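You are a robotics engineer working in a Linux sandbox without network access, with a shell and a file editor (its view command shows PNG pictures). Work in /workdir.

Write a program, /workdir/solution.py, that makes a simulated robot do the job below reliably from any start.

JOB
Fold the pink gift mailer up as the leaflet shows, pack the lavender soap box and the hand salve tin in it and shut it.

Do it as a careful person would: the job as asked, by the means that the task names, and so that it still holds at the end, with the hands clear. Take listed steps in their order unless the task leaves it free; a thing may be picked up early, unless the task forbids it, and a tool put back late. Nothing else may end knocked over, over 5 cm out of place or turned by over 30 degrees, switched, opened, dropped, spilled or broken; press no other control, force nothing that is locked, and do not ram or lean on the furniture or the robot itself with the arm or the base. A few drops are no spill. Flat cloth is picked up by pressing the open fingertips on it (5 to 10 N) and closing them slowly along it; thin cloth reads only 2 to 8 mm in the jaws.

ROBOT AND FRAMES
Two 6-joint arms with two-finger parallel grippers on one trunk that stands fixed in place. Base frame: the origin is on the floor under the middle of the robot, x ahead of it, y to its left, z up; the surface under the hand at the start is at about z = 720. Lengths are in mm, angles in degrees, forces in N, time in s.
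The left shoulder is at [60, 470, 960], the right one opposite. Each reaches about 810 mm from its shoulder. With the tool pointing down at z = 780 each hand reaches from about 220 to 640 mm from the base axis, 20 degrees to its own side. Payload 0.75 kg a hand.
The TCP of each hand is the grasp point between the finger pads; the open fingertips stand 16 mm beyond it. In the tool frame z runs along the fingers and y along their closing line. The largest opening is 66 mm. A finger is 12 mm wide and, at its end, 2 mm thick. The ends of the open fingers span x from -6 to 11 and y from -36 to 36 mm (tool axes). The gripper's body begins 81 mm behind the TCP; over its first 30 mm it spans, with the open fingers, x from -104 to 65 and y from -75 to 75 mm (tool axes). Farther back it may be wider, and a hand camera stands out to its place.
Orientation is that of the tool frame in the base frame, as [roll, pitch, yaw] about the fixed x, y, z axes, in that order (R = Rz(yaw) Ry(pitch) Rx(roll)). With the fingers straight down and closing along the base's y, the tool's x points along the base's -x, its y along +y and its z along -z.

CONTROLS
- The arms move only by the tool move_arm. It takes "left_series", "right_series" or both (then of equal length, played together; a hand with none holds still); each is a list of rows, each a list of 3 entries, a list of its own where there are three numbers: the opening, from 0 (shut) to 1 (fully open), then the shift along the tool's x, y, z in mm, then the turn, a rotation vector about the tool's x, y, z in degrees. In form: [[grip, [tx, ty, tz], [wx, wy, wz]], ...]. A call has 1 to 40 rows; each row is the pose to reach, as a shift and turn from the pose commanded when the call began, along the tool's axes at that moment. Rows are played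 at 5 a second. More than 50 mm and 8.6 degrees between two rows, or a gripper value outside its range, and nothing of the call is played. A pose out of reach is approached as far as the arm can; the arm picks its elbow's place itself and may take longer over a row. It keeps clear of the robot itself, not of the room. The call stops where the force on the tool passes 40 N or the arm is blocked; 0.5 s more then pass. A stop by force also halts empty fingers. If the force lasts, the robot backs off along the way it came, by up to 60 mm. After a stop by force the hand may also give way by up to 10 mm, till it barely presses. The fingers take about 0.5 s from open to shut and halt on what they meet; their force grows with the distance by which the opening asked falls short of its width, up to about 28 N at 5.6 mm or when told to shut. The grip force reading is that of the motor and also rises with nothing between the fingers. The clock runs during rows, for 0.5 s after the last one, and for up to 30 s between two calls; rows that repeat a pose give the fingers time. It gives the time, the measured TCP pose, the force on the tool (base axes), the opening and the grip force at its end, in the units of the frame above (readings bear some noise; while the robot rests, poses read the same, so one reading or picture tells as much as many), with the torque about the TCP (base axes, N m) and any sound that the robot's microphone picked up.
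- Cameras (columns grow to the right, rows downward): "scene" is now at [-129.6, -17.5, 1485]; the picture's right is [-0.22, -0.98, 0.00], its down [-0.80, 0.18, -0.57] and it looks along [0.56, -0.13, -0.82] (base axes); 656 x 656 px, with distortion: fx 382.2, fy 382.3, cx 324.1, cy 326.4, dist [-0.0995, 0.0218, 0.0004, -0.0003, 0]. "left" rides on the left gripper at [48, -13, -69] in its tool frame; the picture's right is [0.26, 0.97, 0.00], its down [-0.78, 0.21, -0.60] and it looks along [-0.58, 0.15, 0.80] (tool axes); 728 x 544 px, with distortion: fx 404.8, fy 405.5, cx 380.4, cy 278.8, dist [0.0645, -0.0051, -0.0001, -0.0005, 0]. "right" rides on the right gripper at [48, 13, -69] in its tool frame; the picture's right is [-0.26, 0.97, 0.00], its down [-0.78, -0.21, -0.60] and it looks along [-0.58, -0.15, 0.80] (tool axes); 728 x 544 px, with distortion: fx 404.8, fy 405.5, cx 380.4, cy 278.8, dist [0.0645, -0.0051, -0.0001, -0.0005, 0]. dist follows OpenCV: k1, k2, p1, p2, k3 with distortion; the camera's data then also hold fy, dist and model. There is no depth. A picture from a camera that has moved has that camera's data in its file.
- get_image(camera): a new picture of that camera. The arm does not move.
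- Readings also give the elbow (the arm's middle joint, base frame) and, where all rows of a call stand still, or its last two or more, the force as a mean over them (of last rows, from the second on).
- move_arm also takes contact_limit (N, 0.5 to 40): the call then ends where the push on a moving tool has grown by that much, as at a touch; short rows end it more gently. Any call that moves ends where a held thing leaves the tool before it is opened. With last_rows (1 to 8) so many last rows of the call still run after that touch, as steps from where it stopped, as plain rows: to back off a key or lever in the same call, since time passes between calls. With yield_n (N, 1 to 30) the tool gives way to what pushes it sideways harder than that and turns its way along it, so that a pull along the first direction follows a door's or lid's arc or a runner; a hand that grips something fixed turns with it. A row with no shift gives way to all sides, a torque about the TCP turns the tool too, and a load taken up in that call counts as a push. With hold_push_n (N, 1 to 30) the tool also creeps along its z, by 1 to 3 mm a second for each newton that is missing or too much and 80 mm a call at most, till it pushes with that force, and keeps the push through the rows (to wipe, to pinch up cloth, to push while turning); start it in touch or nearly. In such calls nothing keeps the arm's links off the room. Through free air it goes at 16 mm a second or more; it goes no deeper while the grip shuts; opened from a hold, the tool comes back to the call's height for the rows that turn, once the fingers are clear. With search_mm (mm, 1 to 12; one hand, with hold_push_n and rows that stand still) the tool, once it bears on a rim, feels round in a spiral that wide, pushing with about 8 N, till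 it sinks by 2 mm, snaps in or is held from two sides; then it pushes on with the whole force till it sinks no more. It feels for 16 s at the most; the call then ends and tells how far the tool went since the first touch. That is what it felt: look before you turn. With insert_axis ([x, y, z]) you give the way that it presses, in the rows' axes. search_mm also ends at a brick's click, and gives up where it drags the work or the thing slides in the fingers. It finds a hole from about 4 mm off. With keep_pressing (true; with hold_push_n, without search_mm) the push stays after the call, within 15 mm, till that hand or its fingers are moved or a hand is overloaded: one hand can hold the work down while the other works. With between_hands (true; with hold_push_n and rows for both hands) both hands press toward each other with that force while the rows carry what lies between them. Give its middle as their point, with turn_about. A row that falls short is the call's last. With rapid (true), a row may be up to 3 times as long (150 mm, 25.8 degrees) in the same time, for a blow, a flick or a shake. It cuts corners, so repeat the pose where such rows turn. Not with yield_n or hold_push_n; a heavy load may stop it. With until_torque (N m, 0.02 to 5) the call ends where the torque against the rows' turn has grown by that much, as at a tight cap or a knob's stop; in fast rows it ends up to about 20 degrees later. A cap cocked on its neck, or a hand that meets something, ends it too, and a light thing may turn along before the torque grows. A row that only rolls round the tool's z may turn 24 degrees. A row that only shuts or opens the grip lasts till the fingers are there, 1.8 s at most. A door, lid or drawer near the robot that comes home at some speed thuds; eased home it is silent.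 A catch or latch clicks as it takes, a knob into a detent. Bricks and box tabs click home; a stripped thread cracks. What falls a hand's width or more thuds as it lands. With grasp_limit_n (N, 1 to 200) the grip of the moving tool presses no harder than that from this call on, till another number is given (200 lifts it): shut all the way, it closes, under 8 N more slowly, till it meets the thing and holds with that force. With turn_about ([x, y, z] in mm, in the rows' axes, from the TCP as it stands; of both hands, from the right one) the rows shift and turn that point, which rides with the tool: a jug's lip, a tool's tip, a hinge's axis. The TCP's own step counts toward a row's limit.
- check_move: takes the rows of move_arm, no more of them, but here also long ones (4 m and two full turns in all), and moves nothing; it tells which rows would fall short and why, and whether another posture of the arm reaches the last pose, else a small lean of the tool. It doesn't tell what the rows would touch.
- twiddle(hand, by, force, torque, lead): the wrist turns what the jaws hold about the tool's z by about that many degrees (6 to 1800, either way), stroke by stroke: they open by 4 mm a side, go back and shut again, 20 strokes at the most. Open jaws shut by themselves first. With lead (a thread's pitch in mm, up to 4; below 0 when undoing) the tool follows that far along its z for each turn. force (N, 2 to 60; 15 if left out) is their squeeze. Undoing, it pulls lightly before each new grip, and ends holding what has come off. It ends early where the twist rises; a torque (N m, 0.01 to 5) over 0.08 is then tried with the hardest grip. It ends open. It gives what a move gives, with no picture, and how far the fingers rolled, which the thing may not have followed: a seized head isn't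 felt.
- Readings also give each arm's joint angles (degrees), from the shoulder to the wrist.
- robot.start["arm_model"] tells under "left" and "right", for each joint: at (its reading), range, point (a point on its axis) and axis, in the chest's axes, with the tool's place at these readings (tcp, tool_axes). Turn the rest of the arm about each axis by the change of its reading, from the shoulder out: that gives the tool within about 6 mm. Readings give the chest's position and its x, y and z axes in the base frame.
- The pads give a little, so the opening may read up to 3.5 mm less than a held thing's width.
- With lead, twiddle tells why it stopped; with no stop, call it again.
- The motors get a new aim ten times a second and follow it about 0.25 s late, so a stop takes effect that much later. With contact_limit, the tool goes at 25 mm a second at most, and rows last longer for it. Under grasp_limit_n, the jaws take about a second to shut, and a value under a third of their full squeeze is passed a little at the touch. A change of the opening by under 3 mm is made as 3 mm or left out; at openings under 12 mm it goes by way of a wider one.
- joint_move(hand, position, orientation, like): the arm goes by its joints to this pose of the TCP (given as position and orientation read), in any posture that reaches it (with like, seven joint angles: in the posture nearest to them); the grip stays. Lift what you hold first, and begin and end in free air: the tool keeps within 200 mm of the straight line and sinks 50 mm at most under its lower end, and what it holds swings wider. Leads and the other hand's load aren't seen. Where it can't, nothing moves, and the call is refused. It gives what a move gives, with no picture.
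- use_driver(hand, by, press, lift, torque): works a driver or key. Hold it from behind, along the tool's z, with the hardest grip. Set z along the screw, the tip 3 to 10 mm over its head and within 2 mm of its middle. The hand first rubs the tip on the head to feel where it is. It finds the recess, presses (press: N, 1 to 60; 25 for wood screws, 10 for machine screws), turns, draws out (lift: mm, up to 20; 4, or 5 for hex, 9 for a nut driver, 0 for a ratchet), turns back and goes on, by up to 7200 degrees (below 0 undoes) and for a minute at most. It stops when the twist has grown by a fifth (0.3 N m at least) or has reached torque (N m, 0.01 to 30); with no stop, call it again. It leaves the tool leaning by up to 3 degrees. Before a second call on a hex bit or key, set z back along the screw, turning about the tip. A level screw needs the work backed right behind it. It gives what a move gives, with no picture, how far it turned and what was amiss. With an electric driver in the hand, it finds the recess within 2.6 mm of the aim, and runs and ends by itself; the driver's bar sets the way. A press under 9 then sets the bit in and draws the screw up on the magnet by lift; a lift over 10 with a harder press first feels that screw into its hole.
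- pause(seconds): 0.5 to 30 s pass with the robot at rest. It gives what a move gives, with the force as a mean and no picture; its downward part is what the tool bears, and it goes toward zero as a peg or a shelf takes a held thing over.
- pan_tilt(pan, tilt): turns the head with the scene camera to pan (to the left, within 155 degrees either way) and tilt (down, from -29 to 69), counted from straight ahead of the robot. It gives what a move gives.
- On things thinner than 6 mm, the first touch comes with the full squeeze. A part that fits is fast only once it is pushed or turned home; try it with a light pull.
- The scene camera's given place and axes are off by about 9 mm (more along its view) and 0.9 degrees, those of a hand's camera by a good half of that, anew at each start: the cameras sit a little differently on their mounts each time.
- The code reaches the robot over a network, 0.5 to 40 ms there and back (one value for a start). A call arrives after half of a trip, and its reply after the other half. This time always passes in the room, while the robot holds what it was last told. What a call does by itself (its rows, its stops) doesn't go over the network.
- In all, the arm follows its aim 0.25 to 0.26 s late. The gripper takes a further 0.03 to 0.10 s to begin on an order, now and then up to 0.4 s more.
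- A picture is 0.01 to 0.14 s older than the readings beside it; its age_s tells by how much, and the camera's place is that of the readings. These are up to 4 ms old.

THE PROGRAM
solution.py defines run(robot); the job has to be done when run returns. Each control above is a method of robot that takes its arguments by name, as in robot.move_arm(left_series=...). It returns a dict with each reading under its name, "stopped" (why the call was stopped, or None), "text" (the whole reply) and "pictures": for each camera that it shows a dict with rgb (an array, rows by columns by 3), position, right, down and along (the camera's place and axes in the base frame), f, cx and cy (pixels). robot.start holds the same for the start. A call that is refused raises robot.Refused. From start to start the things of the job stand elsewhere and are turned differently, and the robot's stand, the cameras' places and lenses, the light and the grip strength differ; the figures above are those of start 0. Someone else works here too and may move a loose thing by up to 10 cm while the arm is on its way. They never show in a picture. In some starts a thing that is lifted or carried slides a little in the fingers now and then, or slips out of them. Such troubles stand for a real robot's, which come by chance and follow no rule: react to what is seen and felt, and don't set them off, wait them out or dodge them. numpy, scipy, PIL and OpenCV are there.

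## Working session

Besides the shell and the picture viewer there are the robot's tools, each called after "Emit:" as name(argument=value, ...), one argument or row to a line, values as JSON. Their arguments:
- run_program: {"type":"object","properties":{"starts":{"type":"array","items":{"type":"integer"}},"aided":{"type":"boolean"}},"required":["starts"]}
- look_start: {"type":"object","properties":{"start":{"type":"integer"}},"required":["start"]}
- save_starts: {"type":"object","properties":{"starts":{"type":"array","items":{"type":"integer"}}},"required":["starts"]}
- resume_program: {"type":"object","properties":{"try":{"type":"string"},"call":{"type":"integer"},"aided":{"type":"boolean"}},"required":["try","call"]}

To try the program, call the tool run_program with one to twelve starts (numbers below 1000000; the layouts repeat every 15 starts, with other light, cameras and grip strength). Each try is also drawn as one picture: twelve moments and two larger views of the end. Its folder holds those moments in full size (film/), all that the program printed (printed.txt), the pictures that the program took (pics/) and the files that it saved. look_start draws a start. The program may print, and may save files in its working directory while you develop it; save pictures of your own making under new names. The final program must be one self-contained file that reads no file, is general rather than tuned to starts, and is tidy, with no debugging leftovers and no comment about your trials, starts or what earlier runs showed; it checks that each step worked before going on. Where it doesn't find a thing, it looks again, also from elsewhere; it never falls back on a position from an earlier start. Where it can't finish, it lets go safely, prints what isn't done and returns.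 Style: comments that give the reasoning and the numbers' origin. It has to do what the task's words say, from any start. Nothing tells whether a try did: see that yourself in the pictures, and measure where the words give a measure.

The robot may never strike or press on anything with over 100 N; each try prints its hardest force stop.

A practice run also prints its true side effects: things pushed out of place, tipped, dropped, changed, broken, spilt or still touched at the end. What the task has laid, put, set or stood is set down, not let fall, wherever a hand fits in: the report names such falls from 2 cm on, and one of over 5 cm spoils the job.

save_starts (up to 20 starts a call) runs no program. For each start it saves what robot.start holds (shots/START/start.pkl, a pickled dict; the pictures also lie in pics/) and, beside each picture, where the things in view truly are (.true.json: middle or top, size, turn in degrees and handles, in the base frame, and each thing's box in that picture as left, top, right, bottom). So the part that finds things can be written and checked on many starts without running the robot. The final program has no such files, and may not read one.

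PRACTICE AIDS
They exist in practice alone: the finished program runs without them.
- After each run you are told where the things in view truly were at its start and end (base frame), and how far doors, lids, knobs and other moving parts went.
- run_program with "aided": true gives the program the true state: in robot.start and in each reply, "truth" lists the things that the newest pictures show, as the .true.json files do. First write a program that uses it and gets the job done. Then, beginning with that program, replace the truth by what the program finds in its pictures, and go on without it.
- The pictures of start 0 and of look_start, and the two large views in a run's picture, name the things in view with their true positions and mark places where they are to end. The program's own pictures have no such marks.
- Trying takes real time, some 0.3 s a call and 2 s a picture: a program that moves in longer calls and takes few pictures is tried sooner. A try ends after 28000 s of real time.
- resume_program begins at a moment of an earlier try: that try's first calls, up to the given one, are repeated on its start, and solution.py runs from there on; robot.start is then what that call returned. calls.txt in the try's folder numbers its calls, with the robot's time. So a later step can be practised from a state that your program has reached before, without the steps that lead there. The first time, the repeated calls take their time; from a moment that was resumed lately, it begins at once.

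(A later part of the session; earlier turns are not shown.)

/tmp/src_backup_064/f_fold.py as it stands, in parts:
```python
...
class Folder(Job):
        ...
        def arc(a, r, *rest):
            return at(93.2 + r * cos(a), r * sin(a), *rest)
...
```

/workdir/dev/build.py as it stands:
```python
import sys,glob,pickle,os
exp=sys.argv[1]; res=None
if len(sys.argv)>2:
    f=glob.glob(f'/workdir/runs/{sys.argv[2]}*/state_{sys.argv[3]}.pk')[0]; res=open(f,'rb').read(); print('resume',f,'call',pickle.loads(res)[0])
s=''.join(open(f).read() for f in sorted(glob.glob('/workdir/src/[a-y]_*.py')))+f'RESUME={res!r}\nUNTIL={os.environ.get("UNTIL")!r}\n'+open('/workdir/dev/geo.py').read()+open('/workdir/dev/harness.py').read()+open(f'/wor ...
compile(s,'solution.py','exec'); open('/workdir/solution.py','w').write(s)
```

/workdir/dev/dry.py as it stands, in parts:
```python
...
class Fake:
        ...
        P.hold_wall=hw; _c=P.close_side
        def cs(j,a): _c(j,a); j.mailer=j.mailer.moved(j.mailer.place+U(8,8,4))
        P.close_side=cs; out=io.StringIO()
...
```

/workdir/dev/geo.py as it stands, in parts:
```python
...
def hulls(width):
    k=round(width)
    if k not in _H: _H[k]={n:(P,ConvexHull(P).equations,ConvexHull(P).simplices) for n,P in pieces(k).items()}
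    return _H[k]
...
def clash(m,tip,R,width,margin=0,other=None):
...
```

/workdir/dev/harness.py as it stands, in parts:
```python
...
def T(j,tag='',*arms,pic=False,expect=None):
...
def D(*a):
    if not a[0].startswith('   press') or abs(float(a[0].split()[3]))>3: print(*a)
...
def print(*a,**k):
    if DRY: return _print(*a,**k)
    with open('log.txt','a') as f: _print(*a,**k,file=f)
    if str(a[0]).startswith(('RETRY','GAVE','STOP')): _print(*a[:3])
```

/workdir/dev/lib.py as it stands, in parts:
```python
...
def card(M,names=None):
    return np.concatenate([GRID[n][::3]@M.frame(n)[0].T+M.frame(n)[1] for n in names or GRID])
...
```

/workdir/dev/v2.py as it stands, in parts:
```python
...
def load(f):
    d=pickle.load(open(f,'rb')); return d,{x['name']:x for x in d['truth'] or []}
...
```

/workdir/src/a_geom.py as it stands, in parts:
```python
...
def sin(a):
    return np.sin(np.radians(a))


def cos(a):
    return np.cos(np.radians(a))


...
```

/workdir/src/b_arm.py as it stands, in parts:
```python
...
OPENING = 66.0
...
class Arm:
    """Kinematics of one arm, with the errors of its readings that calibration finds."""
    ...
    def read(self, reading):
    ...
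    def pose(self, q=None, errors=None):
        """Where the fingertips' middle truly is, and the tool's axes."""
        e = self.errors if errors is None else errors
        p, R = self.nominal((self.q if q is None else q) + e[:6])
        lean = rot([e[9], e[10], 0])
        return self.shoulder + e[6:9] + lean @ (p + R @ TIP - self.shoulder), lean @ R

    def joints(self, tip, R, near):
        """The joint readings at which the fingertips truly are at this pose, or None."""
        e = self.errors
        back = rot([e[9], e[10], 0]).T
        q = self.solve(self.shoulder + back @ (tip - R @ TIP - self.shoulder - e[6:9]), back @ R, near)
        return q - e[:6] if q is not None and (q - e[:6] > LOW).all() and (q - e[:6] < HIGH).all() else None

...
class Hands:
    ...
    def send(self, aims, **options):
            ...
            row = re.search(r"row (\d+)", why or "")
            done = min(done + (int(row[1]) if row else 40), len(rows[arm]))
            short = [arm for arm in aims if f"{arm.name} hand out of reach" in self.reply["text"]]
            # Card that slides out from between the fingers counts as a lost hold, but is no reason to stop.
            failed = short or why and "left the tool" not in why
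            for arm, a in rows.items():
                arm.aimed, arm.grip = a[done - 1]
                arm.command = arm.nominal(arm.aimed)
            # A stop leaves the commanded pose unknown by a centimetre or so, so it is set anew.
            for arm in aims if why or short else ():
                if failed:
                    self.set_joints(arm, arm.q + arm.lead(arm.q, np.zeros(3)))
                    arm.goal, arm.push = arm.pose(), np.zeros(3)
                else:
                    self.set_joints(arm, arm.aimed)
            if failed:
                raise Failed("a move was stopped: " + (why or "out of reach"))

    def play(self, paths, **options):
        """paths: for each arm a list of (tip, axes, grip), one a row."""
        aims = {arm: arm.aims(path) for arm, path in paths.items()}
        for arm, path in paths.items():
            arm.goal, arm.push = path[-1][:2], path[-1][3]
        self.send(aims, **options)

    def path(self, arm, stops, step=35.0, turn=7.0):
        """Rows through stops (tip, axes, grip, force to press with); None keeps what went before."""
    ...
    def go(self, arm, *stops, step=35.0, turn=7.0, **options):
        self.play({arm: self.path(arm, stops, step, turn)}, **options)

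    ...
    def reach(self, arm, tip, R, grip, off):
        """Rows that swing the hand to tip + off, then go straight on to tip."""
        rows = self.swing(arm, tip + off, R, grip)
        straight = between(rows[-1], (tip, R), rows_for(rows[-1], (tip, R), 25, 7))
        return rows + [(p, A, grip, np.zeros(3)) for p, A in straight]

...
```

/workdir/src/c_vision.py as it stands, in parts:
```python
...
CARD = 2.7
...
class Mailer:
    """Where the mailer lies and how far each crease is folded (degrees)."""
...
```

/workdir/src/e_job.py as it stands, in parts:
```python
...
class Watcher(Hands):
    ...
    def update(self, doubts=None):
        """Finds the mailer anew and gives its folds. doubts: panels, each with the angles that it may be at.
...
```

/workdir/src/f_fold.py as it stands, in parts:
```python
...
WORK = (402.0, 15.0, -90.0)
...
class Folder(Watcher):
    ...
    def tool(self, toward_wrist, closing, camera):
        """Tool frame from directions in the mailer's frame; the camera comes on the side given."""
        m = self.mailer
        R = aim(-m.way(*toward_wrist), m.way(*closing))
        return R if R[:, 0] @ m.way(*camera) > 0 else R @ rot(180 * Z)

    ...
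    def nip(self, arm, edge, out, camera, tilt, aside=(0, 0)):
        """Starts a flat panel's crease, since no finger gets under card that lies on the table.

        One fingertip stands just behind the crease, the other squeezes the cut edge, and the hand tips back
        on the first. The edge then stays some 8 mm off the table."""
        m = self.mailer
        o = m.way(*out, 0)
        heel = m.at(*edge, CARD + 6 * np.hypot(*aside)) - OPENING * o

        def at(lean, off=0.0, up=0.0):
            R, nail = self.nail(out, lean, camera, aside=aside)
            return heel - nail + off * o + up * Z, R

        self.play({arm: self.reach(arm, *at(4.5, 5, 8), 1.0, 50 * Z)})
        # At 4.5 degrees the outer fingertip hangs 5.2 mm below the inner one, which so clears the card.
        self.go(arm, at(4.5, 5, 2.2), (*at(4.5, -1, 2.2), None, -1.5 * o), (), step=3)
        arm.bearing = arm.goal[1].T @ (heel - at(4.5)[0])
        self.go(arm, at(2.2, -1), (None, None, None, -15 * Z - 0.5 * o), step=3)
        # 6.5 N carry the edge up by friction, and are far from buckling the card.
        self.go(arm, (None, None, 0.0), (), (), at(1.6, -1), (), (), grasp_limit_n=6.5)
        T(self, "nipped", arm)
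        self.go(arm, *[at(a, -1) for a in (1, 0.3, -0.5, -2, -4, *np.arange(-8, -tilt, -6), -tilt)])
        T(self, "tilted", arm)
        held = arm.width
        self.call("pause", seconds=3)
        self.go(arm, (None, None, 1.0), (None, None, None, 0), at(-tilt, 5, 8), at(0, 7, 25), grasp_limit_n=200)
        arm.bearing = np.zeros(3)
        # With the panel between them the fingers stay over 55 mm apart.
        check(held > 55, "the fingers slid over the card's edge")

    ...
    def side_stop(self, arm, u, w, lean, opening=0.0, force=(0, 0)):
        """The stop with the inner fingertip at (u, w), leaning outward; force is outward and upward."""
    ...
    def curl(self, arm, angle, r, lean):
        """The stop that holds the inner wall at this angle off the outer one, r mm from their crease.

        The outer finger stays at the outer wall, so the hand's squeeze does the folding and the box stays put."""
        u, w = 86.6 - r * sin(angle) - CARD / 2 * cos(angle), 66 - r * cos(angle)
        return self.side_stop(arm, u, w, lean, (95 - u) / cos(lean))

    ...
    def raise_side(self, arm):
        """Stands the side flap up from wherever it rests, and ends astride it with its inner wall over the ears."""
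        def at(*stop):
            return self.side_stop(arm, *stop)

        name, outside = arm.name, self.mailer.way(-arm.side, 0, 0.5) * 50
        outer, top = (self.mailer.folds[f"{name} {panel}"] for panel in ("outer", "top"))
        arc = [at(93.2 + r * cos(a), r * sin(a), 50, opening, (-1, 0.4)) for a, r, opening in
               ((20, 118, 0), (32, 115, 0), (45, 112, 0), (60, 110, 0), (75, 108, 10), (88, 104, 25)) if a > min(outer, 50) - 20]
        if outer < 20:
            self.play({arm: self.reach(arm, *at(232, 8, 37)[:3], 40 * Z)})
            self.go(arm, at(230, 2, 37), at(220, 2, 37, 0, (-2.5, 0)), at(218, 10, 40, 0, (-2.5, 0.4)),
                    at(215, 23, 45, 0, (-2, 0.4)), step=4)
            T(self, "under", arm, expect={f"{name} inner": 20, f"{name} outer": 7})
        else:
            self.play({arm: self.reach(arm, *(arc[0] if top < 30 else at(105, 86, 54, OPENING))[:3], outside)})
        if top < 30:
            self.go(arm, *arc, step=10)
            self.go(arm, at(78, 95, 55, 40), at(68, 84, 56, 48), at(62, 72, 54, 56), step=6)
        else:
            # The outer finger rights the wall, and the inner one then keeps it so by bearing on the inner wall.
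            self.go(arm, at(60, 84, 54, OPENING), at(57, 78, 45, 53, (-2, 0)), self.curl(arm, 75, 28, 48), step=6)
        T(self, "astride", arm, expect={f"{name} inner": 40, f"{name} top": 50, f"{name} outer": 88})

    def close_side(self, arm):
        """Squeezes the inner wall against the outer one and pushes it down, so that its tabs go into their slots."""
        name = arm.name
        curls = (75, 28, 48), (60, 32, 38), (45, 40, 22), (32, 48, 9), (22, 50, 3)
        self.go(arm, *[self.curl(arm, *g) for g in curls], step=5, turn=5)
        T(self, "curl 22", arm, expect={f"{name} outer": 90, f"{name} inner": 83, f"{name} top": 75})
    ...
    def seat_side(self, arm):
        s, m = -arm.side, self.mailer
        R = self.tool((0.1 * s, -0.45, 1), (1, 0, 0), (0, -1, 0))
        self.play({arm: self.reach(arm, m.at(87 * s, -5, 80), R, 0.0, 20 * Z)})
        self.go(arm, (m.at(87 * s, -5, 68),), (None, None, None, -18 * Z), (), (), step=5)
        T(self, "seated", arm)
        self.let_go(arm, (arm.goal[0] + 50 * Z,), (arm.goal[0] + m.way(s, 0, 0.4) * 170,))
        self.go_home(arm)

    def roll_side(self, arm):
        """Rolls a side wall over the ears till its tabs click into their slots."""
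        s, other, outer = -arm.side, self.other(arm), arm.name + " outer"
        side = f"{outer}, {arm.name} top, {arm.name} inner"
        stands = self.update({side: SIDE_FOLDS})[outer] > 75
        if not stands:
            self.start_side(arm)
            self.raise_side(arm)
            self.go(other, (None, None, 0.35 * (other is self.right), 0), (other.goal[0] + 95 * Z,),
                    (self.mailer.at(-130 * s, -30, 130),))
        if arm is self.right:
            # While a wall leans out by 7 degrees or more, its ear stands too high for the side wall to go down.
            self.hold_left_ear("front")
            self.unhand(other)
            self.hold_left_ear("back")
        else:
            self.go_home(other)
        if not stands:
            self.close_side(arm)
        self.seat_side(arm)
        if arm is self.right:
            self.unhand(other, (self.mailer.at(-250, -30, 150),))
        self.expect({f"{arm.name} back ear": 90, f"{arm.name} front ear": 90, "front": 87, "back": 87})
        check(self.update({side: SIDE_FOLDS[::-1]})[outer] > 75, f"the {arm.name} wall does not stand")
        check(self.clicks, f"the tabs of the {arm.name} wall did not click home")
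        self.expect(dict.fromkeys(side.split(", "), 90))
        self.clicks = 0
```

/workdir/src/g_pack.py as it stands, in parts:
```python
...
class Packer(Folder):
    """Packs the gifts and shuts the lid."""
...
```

```bash
cd /workdir && python3 - <<'EOF'
import re
def sub(f,a,b):
    s=open(f).read(); assert s.count(a)==1,(f,a,s.count(a)); open(f,'w').write(s.replace(a,b))
sub('src/b_arm.py','''            # A stop leaves the commanded pose unknown by a centimetre or so, so it is set anew.
            for arm in aims if why or short else ():''','''            # A stop leaves the commanded poses of both hands unknown by a centimetre or so, so they are set anew.
            for arm in self.arms if why or short else ():''')
sub('src/f_fold.py','''        heel = m.at(*edge, CARD + 6 * np.hypot(*aside)) - OPENING * o

        def at(lean, off=0.0, up=0.0):
            R, nail = self.nail(out, lean, camera, aside=aside)
            return heel - nail + off * o + up * Z, R

        self.play({arm: self.reach(arm, *at(4.5, 5, 8), 1.0, 50 * Z)})
        # At 4.5 degrees the outer fingertip hangs 5.2 mm below the inner one, which so clears the card.
        self.go(arm, at(4.5, 5, 2.2), (*at(4.5, -1, 2.2), None, -1.5 * o), (), step=3)
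        arm.bearing = arm.goal[1].T @ (heel - at(4.5)[0])
        self.go(arm, at(2.2, -1), (None, None, None, -15 * Z - 0.5 * o), step=3)
''','''        heel, slant = m.at(*edge, CARD + 6 * np.hypot(*aside)) - OPENING * o, 0.0

        def at(lean, off=0.0, up=0.0):
            R, nail = self.nail(out, lean - slant, camera, aside=aside)
            return heel - nail + off * o + up * Z, R

        def touch(finger, *stop):
            """The height at which a fingertip is read while it bears on what lies under it."""
            arm.bearing = finger
            self.go(arm, at(*stop), (None, None, None, -6 * Z), (), step=3)
            tip, R = arm.pose()
            self.go(arm, (arm.goal[0] + 2 * Z, None, None, 0))
            return (tip + R @ finger)[2]

        self.play({arm: self.reach(arm, *at(0, 5, 8), 1.0, 50 * Z)})
        # The outer fingertip has to hang within a millimetre of the table, so both are measured by touch.
        inner = at(0)[1].T @ (heel - at(0)[0])
        on_card, on_table = touch(inner, -1, 5), touch(-inner, 5.5, 5, 3.6)
        D(f"   nip heel {on_card - heel[2]:.1f} slant {np.degrees((on_table + CARD - on_card) / OPENING):.1f}")
        heel[2], slant = on_card, np.degrees((on_table + CARD - on_card) / OPENING)
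        # At 4.5 degrees the outer fingertip hangs 5.2 mm below the inner one, which so clears the card.
        self.go(arm, at(4.5, 5, 2.5), (*at(4.5, -1, 2.5), None, -1.5 * o), (), step=3)
        arm.bearing = inner
        self.go(arm, at(2.3, -1), (None, None, None, -15 * Z - 0.5 * o), step=3)
''')
sub('src/f_fold.py','''((20, 118, 0), (32, 115, 0), (45, 112, 0), (60, 110, 0), (75, 108, 10), (88, 104, 25)) if a > min(outer, 50) - 20]''',
 '''((20, 118, 0), (32, 113, 0), (45, 104, 0), (60, 93, 0), (75, 85, 10), (88, 82, 25)) if a > min(outer, 50) - 20]''')
sub('src/f_fold.py','''            self.play({arm: self.reach(arm, *(arc[0] if top < 30 else at(105, 86, 54, OPENING))[:3], outside)})
        if top < 30:
            self.go(arm, *arc, step=10)
            self.go(arm, at(78, 95, 55, 40), at(68, 84, 56, 48), at(62, 72, 54, 56), step=6)
        else:
            # The outer finger rights the wall, and the inner one then keeps it so by bearing on the inner wall.
            self.go(arm, at(60, 84, 54, OPENING), at(57, 78, 45, 53, (-2, 0)), self.curl(arm, 75, 28, 48), step=6)
        T(self, "astride", arm, expect={f"{name} inner": 40, f"{name} top": 50, f"{name} outer": 88})

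    def close_side(self, arm):
        """Squeezes the inner wall against the outer one and pushes it down, so that its tabs go into their slots."""
        name = arm.name
        curls = (75, 28, 48), (60, 32, 38), (45, 40, 22), (32, 48, 9), (22, 50, 3)
''','''            self.play({arm: self.reach(arm, *(arc[0] if top < 30 else at(125, 84, 52, 44))[:3], outside)})
        if top < 30:
            self.go(arm, *arc, step=10)
            # Of the two creases at the top, the one that yields first takes the whole fold. It has to be the
            # outer one, so the fingertip starts close to them, where it has more lever on that, and slides away.
            self.go(arm, at(88, 83, 52, 30, (-2, 0)), at(81, 83, 54, 36, (-2, -1)), at(74, 81, 55, 42, (-1, -1)),
                    at(68, 77, 56, 48), at(62, 72, 54, 56), step=5)
            curls = (75, 28, 48), (60, 32, 38), (45, 40, 22), (32, 48, 9)
        else:
            # The outer finger rights the wall, and the inner one then keeps it so by bearing on the inner wall.
            self.go(arm, at(68, 84, 52, 44, (-2, 0)), at(76, 76, 52, 31, (-2, 0)), (*self.curl(arm, 70, 12, 42)[:3], -2 * Z), step=5)
            curls = (55, 20, 34), (42, 30, 25), (32, 42, 12)
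        T(self, "astride", arm, expect={f"{name} inner": 40, f"{name} top": 50, f"{name} outer": 88})
        return curls

    def close_side(self, arm, curls):
        """Squeezes the inner wall against the outer one and pushes it down, so that its tabs go into their slots."""
        name = arm.name
        curls += (22, 50, 3),
''')
sub('src/f_fold.py','            self.raise_side(arm)\n','            curls = self.raise_side(arm)\n')
sub('src/f_fold.py','            self.close_side(arm)\n','            self.close_side(arm, curls)\n')
sub('src/f_fold.py','''        R = self.tool((0.1 * s, -0.45, 1), (1, 0, 0), (0, -1, 0))
        self.play({arm: self.reach(arm, m.at(87 * s, -5, 80), R, 0.0, 20 * Z)})
        self.go(arm, (m.at(87 * s, -5, 68),), (None, None, None, -18 * Z), (), (), step=5)
''','''        # The fingers' 12 mm wide ends lie across the wall, so that they cannot slip off it.
        R = self.tool((0, -0.5, 1), (0, 1, 0), (-s, 0, 0))
        self.play({arm: self.reach(arm, m.at(88 * s, -5, 80), R, 0.0, 20 * Z)})
        self.go(arm, (m.at(88 * s, -5, 67),), (None, None, None, -15 * Z), (), (), step=5)
''')
sub('dev/dry.py','def cs(j,a): _c(j,a);','def cs(j,a,c): _c(j,a,c);')
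EOF
python3 dev/build.py e40 062 cal && python3 dev/dry.py | grep -E "DRY|seated|dry ok|FAILED|near|astride" | cut -c1-220
```

```text
resume /workdir/runs/062_start2/state_cal.pk call 31
  DRY tray right [ 416. -263.  751.] ['fold_ears:1208', 'fold_ear:1197']
  DRY swing left ['rail/left wing:5', 'rail/left wing:7', 'rail/lid:5', 'rail/lid:7', 'rail/tuck:5', 'rail/tuck:6'] ['roll_side:1362', 'start_side:1283', 'press:951']
  DRY tray right [ 430. -322.  750.] ['roll_side:1363', 'raise_side:1300']
[152] astride: | r q [ 46 37 121 -14 -37 79] f-/right front ear:-1 f-/right outer:-0 f+/right inner:0
[168] seated: | r q [ 58 36 92 149 -42 -9]
[196] astride: | l q [ 43 36 126 -20 -41 79] f+/left front ear:-1 f+/left outer:0 f-/left inner:0
[206] seated: | l q [ 57 32 99 143 -39 -7]
  DRY swing left ['f-/left wing:5', 'f-/left wing:7', 'f-/left wing:8'] ['shut:1603', 'press:951']
dry ok, time 591
```

```bash
cd /workdir && UNTIL=right python3 dev/build.py e40 080_start4 fail3
```

```text
resume /workdir/runs/080_start4/state_fail3.pk call 255
```

Emit:
resume_program(
  try="runs/080_start4",
  call=255,
  aided=true,
)

```text
start 4: the program ran to its end; ended at 919 s after 136 calls; force stops 0; side effects: none; picture: runs/084_start4/film.png
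truly, at the start (base frame, mm): pink gift mailer middle [343.0, -14.0, 721.0], turned -122.0 degrees; lavender soap box middle [310.0, -356.0, 733.0], turned -87.0 degrees; pink gift mailer inside top [346.0, -16.0, 723.0], turned -122.0 degrees; hand salve tin middle [403.0, -357.0, 732.0], turned -91.0 degrees; pink gift mailer back wall middle [419.0, -63.0, 721.0], turned to -0.0 degrees (shut 90.0, open 0.0); pink gift mailer front wall middle [266.0, 34.0, 721.0], turned to 0.0 degrees (shut 90.0, open 0.0); pink gift mailer left outer wall middle [409.0, 92.0, 721.0], turned to -0.0 degrees (shut 90.0, open 0.0); pink gift mailer left back ear middle [480.0, 37.0, 721.0], turned to 0.0 degrees (shut 90.0, open 0.0); pink gift mailer left front ear middle [329.0, 131.0, 721.0], turned to -0.0 degrees (shut 90.0, open 0.0); pink gift mailer left wall top middle [428.0, 121.0, 721.0], turned to 0.0 degrees (shut 90.0, open 0.0); pink gift mailer right outer wall middle [276.0, -120.0, 721.0], turned to -0.0 degrees (shut 90.0, open 0.0); pink gift mailer right back ear middle [356.0, -160.0, 721.0], turned to 0.0 degrees (shut 90.0, open 0.0); pink gift mailer left inner wall middle [446.0, 150.0, 721.0], turned to 0.0 degrees (shut 90.0, open 0.0); pink gift mailer lid middle [495.0, -110.0, 721.0], turned to -0.0 degrees (shut 90.0, open 0.0); pink gift mailer right wall top middle [258.0, -150.0, 721.0], turned to 0.0 degrees (shut 90.0, open 0.0); pink gift mailer left lid wing middle [551.0, -21.0, 721.0], turned to 0.0 degrees (shut 90.0, open 0.0)
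truly, at the end (base frame, mm): pink gift mailer middle [409.0, 21.0, 721.0], turned -85.0 degrees; lavender soap box middle [310.0, -356.0, 733.0], turned -87.0 degrees; pink gift mailer inside top [413.0, 21.0, 723.0], turned -85.0 degrees; hand salve tin middle [403.0, -357.0, 732.0], turned -91.0 degrees; pink gift mailer left inner wall middle [393.0, 215.0, 723.0], turned to 0.3 degrees (shut 90.0, open 0.0); pink gift mailer left wall top middle [396.0, 180.0, 722.0], turned to 0.4 degrees (shut 90.0, open 0.0); pink gift mailer left lid wing middle [484.0, 133.0, 840.0], turned to 0.0 degrees (shut 90.0, open 0.0); pink gift mailer left outer wall middle [399.0, 146.0, 722.0], turned to 0.5 degrees (shut 90.0, open 0.0); pink gift mailer left back ear middle [440.0, 123.0, 755.0], turned to 68.5 degrees (shut 90.0, open 0.0); bamboo gift tray middle [355.0, -356.0, 725.0], turned -91.0 degrees; pink gift mailer right wall top middle [420.0, -112.0, 774.0], turned to 32.0 degrees (shut 90.0, open 0.0); pink gift mailer right inner wall middle [417.0, -84.0, 787.0], turned to 77.6 degrees (shut 90.0, open 0.0); pink gift mailer lid middle [492.0, 28.0, 839.0], turned to -6.4 degrees (shut 90.0, open 0.0); pink gift mailer front wall middle [350.0, 16.0, 753.0], turned to 89.3 degrees (shut 90.0, open 0.0); pink gift mailer tuck flap middle [514.0, 30.0, 922.0], turned to -1.2 degrees (shut 90.0, open 0.0); pink gift mailer right lid wing middle [499.0, -77.0, 840.0], turned to 2.7 degrees (shut 90.0, open 0.0)
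truly, parts that move: pink gift mailer back wall turns from 90 (shut) to 0 (open) degrees: -0 at the start, -0 to 92.3 on the way, 91.7 at the end; pink gift mailer front wall turns from 90 (shut) to 0 (open) degrees: 0 at the start, 0 to 92.3 on the way, 89.3 at the end; pink gift mailer left outer wall turns from 90 (shut) to 0 (open) degrees: -0 at the start, -0 to 2.6 on the way, 0.5 at the end; pink gift mailer left back ear turns from 90 (shut) to 0 (open) degrees: 0 at the start, 0 to 71.7 on the way, 68.5 at the end; pink gift mailer left front ear turns from 90 (shut) to 0 (open) degrees: -0 at the start, -0 to 82.7 on the way, 81.2 at the end; pink gift mailer left wall top turns from 90 (shut) to 0 (open) degrees: 0 at the start, 0 to 0.4 on the way, 0.4 at the end; pink gift mailer right outer wall turns from 90 (shut) to 0 (open) degrees: -0 at the start, -0.1 to 90.6 on the way, 50.5 at the end; pink gift mailer right back ear turns from 90 (shut) to 0 (open) degrees: 0 at the start, 0 to 92.2 on the way, 88.2 at the end
RETRY 292 the right wall does not stand
RETRY 311 the fingers missed the left front ear
RETRY 356 the right wall does not stand
RETRY 391 the right wall does not stand
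STOP the right wall does not stand
```

```bash
cd /workdir && cat $(ls -d runs/* | tail -1)/log.txt | cut -c1-200
```

```text
   see [407.3   7.9 -85.8] 0.94 {'back': 82, 'right outer': 47, 'right top': 49, 'right inner': 58} err [-0.2  0.4  0.1]
   press left h 6.1 slant -4.8 F [ 2.4 -2.   5.4]
   see [406.6   8.8 -85.8] 0.97 {'back': 83} err [-0.2  0.3  0.5]
[270] astride: F=88 B=79 tuck=-1 rfe=89 rbe=88 lfe=83 lbe=68 rO=85 rT=38 rI=87 | off [-1.7 0.3] -0.5 | r miss [ 1 -1 -0] F [ 1 -2 -0] w 27 f-/right outer:1 f+/right inner:0
[274] ear held: F=92 rbe=89 rO=90 rT=36 rI=84 | off [1.4 1.9] -0.7 | l miss [1 6 6] F [-5 -3 5] w 3 f+/left front ear:-3
[278] ear held: F=90 B=92 rO=86 rW=-3 | off [-1.4 5.1] -2.6 | l miss [-1 11 12] F [-1 1 7] w 3 f+/left back ear:-3
[279] curl 22: rO=89 rT=41 rI=118 | off [-1.6 4.5] -2.6 | r miss [-2 0 1] F [ 2 -2 2] w 29 f+/front:1 f-/right outer:1
MARK curlright call 279 t 665.4
[281] squeezed: rO=90 rT=58 rI=122 lO=2 | off [4.5 3. ] -1.4 tilt 3 z 726.0 | r miss [ 1 0 -1] F [-4 3 -5] w 8 f-/right front ear:-0 f-/right outer:-3 f-/right top:-1
MARK sqright call 281 t 669.5
[283] slid: rfe=90 rT=60 rI=120 lO=1 | off [4.7 0.8] -1.5 | r miss [ 3 -2 -4] F [ 1 -2 9] w 9 f+/front:0 f-/right outer:-1 f+/right inner:1
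[286] seated: rfe=88 rbe=88 rO=49 rT=34 rI=87 rW=-1 | off [7.5 2.6] 0.2 | r miss [0 1 1] F [-2 4 16] w 0 f+/right inner:0 f-/right inner:-1
   see [410.1   2.4 -85.3] 0.95 {'back': 82, 'right outer': 47, 'right top': 46, 'right inner': 62} err [0.3 0.9 0.3]
RETRY 292 the right wall does not stand [('roll_side', 1379), ('check', 57)]
[292] failed: F=89 B=82 rfe=86 lbe=71 rI=73 | off [ 0.9 -0.4] -0.3
MARK fail1 call 292 t 695.2
   see [410.2   2.3 -85.2] 0.95 {'back': 82, 'right outer': 45, 'right top': 49, 'right inner': 60} err [0.4 0.8 0.4]
   press left h 8.8 slant -5.0 F [ 3.6 -1.5  4.9]
   see [408.1   4.2 -85.2] 0.98 {'back': 82} err [0.3 0.7 0.3]
[307] astride: B=78 rfe=89 rO=83 rT=37 rI=81 | off [-6. 3.8] 2.5 | r miss [-0 -1 2] F [ 1 -1 2] w 28 f-/right outer:0 f+/right inner:0
[311] ear held: rfe=87 rbe=81 rO=62 rT=30 rI=79 | off [-27.7 8. ] -0.3 | l miss [-0 6 5] F [-2 -1 1] w 0
RETRY 311 the fingers missed the left front ear [('roll_side', 1368), ('hold_left_ear', 1242), ('check', 57)]
[311] failed: | off [-27.7 8. ] -0.3
MARK fail2 call 311 t 737.2
   see [413.3   7.5 -87.1] 0.44 {'back': 80, 'right outer': 83, 'right top': 92, 'right inner': 90} err [  0.8 -31.    0. ]
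   see [412.   38.9 -86.8] 0.94 {'back': 78, 'right outer': 48, 'right top': 48, 'right inner': 58} err [-0.5  0.4  0.3]
   press left h 7.7 slant -4.9 F [ 4.  -1.9  2.9]
   see [410.5  39.9 -86.7] 0.95 {'back': 78} err [-0.4  0.2  0.4]
[332] astride: F=88 B=76 rfe=89 rbe=88 lfe=67 rO=86 rT=37 rI=87 | off [-3.2 0.2] -1.0 | r miss [-1 -1 0] F [ 2 -2 4] w 27 f-/right outer:0 f+/right inner:0
[336] ear held: F=92 rbe=92 rO=90 | off [1.5 2.3] -1.3 | l miss [-1 5 8] F [-4 -3 8] w 3 f+/left front ear:-3
[340] ear held: F=90 B=91 rbe=89 rO=87 rI=89 | off [-0.5 5.1] -2.9 | l miss [0 8 9] F [-1 1 6] w 3 f+/left back ear:-3
[341] curl 22: rT=16 rI=124 rW=12 | off [-2.6 6.6] -2.3 | r miss [-5 9 20] F [10 -8 19] w 32 f-/right outer:-1 f-/right top:0 f+/right inner:0
MARK curlright call 341 t 802.5
   MSG 342 stopped in row 9 (right hand): the held thing left the tool; the commanded pose is now the measured one
[345] squeezed: rfe=90 rO=90 rT=56 rW=3 | off [2.1 1.1] -2.1 | r miss [0 3 7] F [-1 2 0] w 8 f-/right outer:-2 f-/right top:-0 f+/right inner:1
MARK sqright call 345 t 809.0
[347] slid: rT=59 rI=120 | off [2.8 0.3] -2.3 | r miss [1 1 1] F [-2 1 8] w 9 f-/right outer:-1
[350] seated: lid=-5 rfe=87 rbe=88 rO=50 rT=32 rI=89 | off [ 3.8 -0.8] -2.3 | r miss [1 0 0] F [-2 2 17] w 0 f+/right inner:0 f-/right inner:0
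   see [408.2  35.2 -87.1] 0.94 {'back': 81, 'right outer': 46, 'right top': 49, 'right inner': 59} err [-0.5  0.7 -0. ]
RETRY 356 the right wall does not stand [('roll_side', 1379), ('check', 57)]
[356] failed: B=82 lfe=81 lbe=72 rT=30 rI=78 | off [0.7 0.5] 0.0
MARK fail3 call 356 t 834.3
   see [408.   35.1 -87.1] 0.94 {'back': 80, 'right outer': 46, 'right top': 49, 'right inner': 59} err [-0.4  0.6  0.1]
   see [408.1  34.9 -87. ] 0.96 {'back': 80} err [-0.6  0.4  0. ]
[367] astride: F=88 B=78 rfe=89 rO=86 rT=34 rI=94 | off [0.4 0.4] -0.2 | r miss [ 2 -2 -2] F [3 0 1] w 27 f-/right outer:1 f+/right inner:0
[371] ear held: F=92 rbe=89 rO=88 rI=92 | off [0.4 1.4] -0.2 | l miss [-1 -4 -1] F [-3 -5 8] w 3 f+/left front ear:-3
[375] ear held: F=90 B=92 rO=86 rW=0 | off [-1.1 2.9] -1.5 | l miss [-2 6 2] F [-0 2 7] w 3 f+/left back ear:-1 f-/left front ear:-3
[376] curl 22: rO=89 rT=38 rI=119 | off [-1.5 2.7] -1.5 | r miss [-3 -0 2] F [ 2 -2 2] w 29 f-/right outer:-0
MARK curlright call 376 t 887.0
   MSG 377 stopped in row 9 (right hand): the held thing left the tool; the commanded pose is now the measured one
[380] squeezed: rbe=90 rO=90 rT=58 rI=122 lO=2 rW=1 | off [4.4 0.4] -0.4 tilt 2 z 725.0 | r miss [ 2 -2 -0] F [-4 3 -2] w 8 f-/right front ear:0 f-/right outer:-3 f-/right top:-1
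MARK sqright call 380 t 894.0
[382] slid: rT=60 rI=120 lO=1 | off [ 4.9 -1.6] -0.5 | r miss [ 3 -3 -3] F [ 2 -2 10] w 9 f-/right outer:-1 f-/right top:1
[385] seated: rfe=87 rbe=88 rO=51 rT=32 rI=88 rW=3 | off [ 7.3 -1.5] 0.5 | r miss [0 0 1] F [-2 4 14] w 0 f+/right inner:-0 f-/right inner:-0
   see [405.3  25.2 -84.6] 0.93 {'back': 80, 'right outer': 46, 'right top': 50, 'right inner': 60} err [-0.6  0.7  0. ]
RETRY 391 the right wall does not stand [('roll_side', 1379), ('check', 57)]
[391] failed: F=89 lid=-6 lbe=68 rI=78 | off [0.8 0.6] -0.0
MARK fail4 call 391 t 919.0
STOP the right wall does not stand
```

```bash
cd /workdir && cat dev/core.py | head -20; cat > dev/k2.py <<'EOF'
import sys; sys.path.insert(0,'/workdir/dev')
from core import *
exec(open('/workdir/dev/geo.py').read())
j=Packer.__new__(Packer); j.mailer=Mailer(*WORK,{'back':91,'front':90})
class A: side=-1; name='right'
def show(tag,s):
    c=[x for x in clash(j.mailer,s[0],s[1],66*s[2],30) if any(k in x for k in('lid','wing','tuck'))]; print(tag,c)
for k in ((62,72,54,56),(79.6,76,68,40),(79.6,62,68,40)): show(k,j.side_stop(A,*k))
for g in ((75, 28, 48), (60, 32, 38), (45, 40, 22), (32, 48, 9),(22,50,3),(14,46,0),(0,38,0),(70,12,42),(55, 20, 34), (42, 30, 25), (32, 42, 12)): show(g,j.curl(A,*g))
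EOF
python3 dev/k2.py
```

```text
"""the sources without the harness, for offline tests"""
import glob,pickle,json,numpy as np
exec(''.join(open(f).read() for f in sorted(glob.glob('/workdir/src/[a-y]_*.py'))))
np.set_printoptions(precision=2,suppress=True,linewidth=220)
def shot(n):
    st=pickle.load(open(f'/workdir/shots/{n}/start.pkl','rb')); t=json.load(open(f'/workdir/shots/{n}/pics/000_scene.true.json'))
    t=t if isinstance(t,list) else t.get('things',t)
    return st,{x['name']:x for x in t}
(62, 72, 54, 56) []
(79.6, 76, 68, 40) []
(79.6, 62, 68, 40) []
(75, 28, 48) []
(60, 32, 38) []
(45, 40, 22) []
(32, 48, 9) ['d405/lid:25', 'd405/tuck:15', 'd405/right wing:27']
(22, 50, 3) ['d405/lid:14', 'd405/tuck:7', 'd405/right wing:16']
(14, 46, 0) ['d405/lid:10', 'd405/tuck:3', 'd405/right wing:12']
(0, 38, 0) ['d405/lid:12', 'd405/tuck:3', 'd405/right wing:14']
(70, 12, 42) []
(55, 20, 34) []
(42, 30, 25) []
(32, 42, 12) ['d405/tuck:21']
```

```bash
cd /workdir && cat > dev/k3.py <<'EOF'
import sys; sys.path.insert(0,'/workdir/dev')
from core import *
exec(open('/workdir/dev/geo.py').read())
n,st,arms=pickle.load(open('/workdir/runs/084_start4/state_fail2.pk','rb'))
j=Packer.__new__(Packer); j.arms=j.left,j.right=[Arm.__new__(Arm) for _ in arms]
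for a,d in zip(j.arms,arms): a.__dict__.update(d)
arm=j.right
for place,curls in (((410.5,39.9,-86.7),((70,12,42),(55, 20, 34), (42, 30, 25), (32, 42, 12),(22,50,3))),((409.3,11.1,-86.6),((75, 28, 48), (60, 32, 38), (45, 40, 22), (32, 48, 9),(22,50,3)))):
    j.mailer=Mailer(*place,{'back':91,'front':90})
    arm.goal=j.curl(arm,*curls[0])[:2]; q=arm.joints(*arm.goal,-1)
    for tip,R,g,f in j.path(arm,[j.curl(arm,*c) for c in curls[1:]],5,5):
        q=arm.joints(tip,R,q); P=(hulls(30)['d405'][0]@R.T+tip-j.mailer.at(0,0))@j.mailer.R
        print(q.round(),P[P[:,1].argmax()].round(),[x for x in clash(j.mailer,tip,R,66*g,30) if any(k in x for k in('lid','wing','tuck'))])
    print()
EOF
python3 dev/k3.py
```

```text
[ 51.  36. 113.  17. -19.  45.] [224.  11. 174.] []
[ 52.  36. 112.  27. -17.  35.] [217.   9. 178.] []
[ 53.  36. 111.  39. -16.  23.] [210.   7. 182.] []
[ 55.  37. 108.  58. -15.   1.] [198.   7. 187.] []
[ 56.  38. 105.  79. -16. -21.] [185.   7. 191.] []
[ 56.  39. 102. 104. -16. -47.] [117.  14. 216.] []
[ 56.  40.  98. 124. -19. -69.] [102.  21. 213.] []
[ 56.  41.  94. 137. -24. -84.] [ 87.  28. 210.] ['d405/tuck:21']
[ 56.  42.  91. 143. -28. -92.] [ 78.  34. 206.] ['d405/lid:27', 'd405/tuck:15', 'd405/right wing:28']
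[ 56.  44.  88. 148. -33. -98.] [ 69.  39. 201.] ['d405/lid:20', 'd405/tuck:11', 'd405/right wing:22']
[  56.   45.   84.  151.  -37. -103.] [120.  45. 192.] ['d405/lid:14', 'd405/tuck:7', 'd405/right wing:16']

[ 47.  37. 118.  -5. -27.  65.] [227.  18. 147.] []
[ 49.  37. 117.   5. -25.  56.] [220.  12. 155.] []
[ 50.  37. 117.  17. -23.  44.] [214.   7. 162.] []
[ 51.  36. 115.  28. -19.  33.] [155.   7. 204.] []
[ 53.  36. 113.  42. -17.  17.] [195.   7. 178.] []
[ 54.  36. 111.  59. -16.  -2.] [130.   7. 210.] []
[ 55.  37. 109.  77. -16. -21.] [117.   7. 212.] []
[ 55.  37. 107.  97. -16. -42.] [107.  14. 211.] []
[ 55.  37. 104. 116. -17. -63.] [ 97.  21. 210.] []
[ 54.  38. 101. 130. -20. -79.] [ 86.  28. 207.] ['d405/tuck:21']
[ 54.  39.  97. 140. -25. -90.] [135.  35. 194.] ['d405/lid:25', 'd405/tuck:15', 'd405/right wing:27']
[ 55.  40.  96. 144. -27. -94.] [ 71.  38. 201.] ['d405/lid:22', 'd405/tuck:12', 'd405/right wing:23']
[ 55.  41.  94. 147. -30. -98.] [ 65.  41. 199.] ['d405/lid:18', 'd405/tuck:9', 'd405/right wing:20']
[  55.   42.   92.  149.  -33. -101.] [ 60.  45. 196.] ['d405/lid:14', 'd405/tuck:7', 'd405/right wing:16']
```

```bash
cd /workdir && cat > dev/k4.py <<'EOF'
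import sys; sys.path.insert(0,'/workdir/dev')
from core import *
exec(open('/workdir/dev/geo.py').read())
j=Packer.__new__(Packer); f={'back':90,'front':90}
for s in('left','right'): f|={f'{s} outer':90,f'{s} top':90,f'{s} inner':90,f'{s} back ear':90,f'{s} front ear':90}
m=j.mailer=Mailer(*WORK,f)
def gap(tip,R,w):
    c=[x.split(':') for x in clash(m,tip,R,w,40)]
    g=lambda *n:min([int(d) for k,d in c if k.split('/')[1] in n] or [40])
    return g('front'),g('lid','tuck','right wing','left wing','back'),g('left top','left inner')
for name,u,w,o in (('curl',80,22,28),('hold',90,38,10),('place',-26,10,50)):
    print(name)
    for lean in (22,26,30,34,38):
        R=j.tool((0,-sin(lean),cos(lean)),(1,0,0),(0,-1,0)); print(lean,[(v,gap(m.at(u,v,w),R,o)) for v in(-11,-5,0,5,10,15)])
EOF
python3 dev/k4.py
```

```text
curl
22 [(-11, (3, 6, 40)), (-5, (7, 1, 40)), (0, (11, -2, 40)), (5, (15, -6, 40)), (10, (19, -10, 40)), (15, (22, -13, 40))]
26 [(-11, (-2, 15, 40)), (-5, (3, 10, 40)), (0, (6, 7, 40)), (5, (10, 3, 40)), (10, (15, -1, 40)), (15, (18, -5, 40))]
30 [(-11, (-6, 26, 40)), (-5, (-2, 21, 40)), (0, (1, 17, 40)), (5, (6, 13, 40)), (10, (10, 9, 40)), (15, (14, 5, 40))]
34 [(-11, (-11, 40, 40)), (-5, (-7, 34, 40)), (0, (-3, 29, 40)), (5, (1, 25, 40)), (10, (5, 20, 40)), (15, (9, 16, 40))]
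38 [(-11, (-14, 40, 40)), (-5, (-12, 40, 40)), (0, (-8, 40, 40)), (5, (-4, 39, 40)), (10, (0, 34, 40)), (15, (4, 29, 40))]
hold
22 [(-11, (13, 6, 40)), (-5, (17, 1, 40)), (0, (21, -2, 40)), (5, (25, -6, 40)), (10, (29, -10, 40)), (15, (33, -13, 40))]
26 [(-11, (9, 15, 40)), (-5, (14, 11, 40)), (0, (17, 7, 40)), (5, (21, 3, 40)), (10, (24, -1, 40)), (15, (28, -5, 40))]
30 [(-11, (6, 28, 40)), (-5, (10, 22, 40)), (0, (13, 17, 40)), (5, (16, 13, 40)), (10, (20, 9, 40)), (15, (23, 5, 40))]
34 [(-11, (2, 40, 40)), (-5, (6, 36, 40)), (0, (9, 31, 40)), (5, (12, 26, 40)), (10, (15, 21, 40)), (15, (18, 16, 40))]
38 [(-11, (-2, 40, 40)), (-5, (1, 40, 40)), (0, (4, 40, 40)), (5, (7, 40, 40)), (10, (10, 35, 40)), (15, (13, 30, 40))]
place
22 [(-11, (-5, 6, 4)), (-5, (1, 1, 3)), (0, (6, -2, 3)), (5, (10, -6, 3)), (10, (13, -9, 3)), (15, (11, -13, 3))]
26 [(-11, (-9, 16, 3)), (-5, (-4, 11, 3)), (0, (1, 7, 2)), (5, (5, 3, 2)), (10, (10, 0, 2)), (15, (7, -4, 2))]
30 [(-11, (-14, 26, 3)), (-5, (-9, 21, 3)), (0, (-5, 17, 2)), (5, (0, 13, 1)), (10, (4, 9, 1)), (15, (5, 5, 1))]
34 [(-11, (-15, 39, 3)), (-5, (-14, 33, 2)), (0, (-10, 29, 2)), (5, (-6, 25, 1)), (10, (-2, 20, 1)), (15, (2, 16, 0))]
38 [(-11, (-15, 40, 3)), (-5, (-15, 40, 2)), (0, (-16, 40, 2)), (5, (-12, 39, 1)), (10, (-8, 34, 0)), (15, (-4, 29, 0))]
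```

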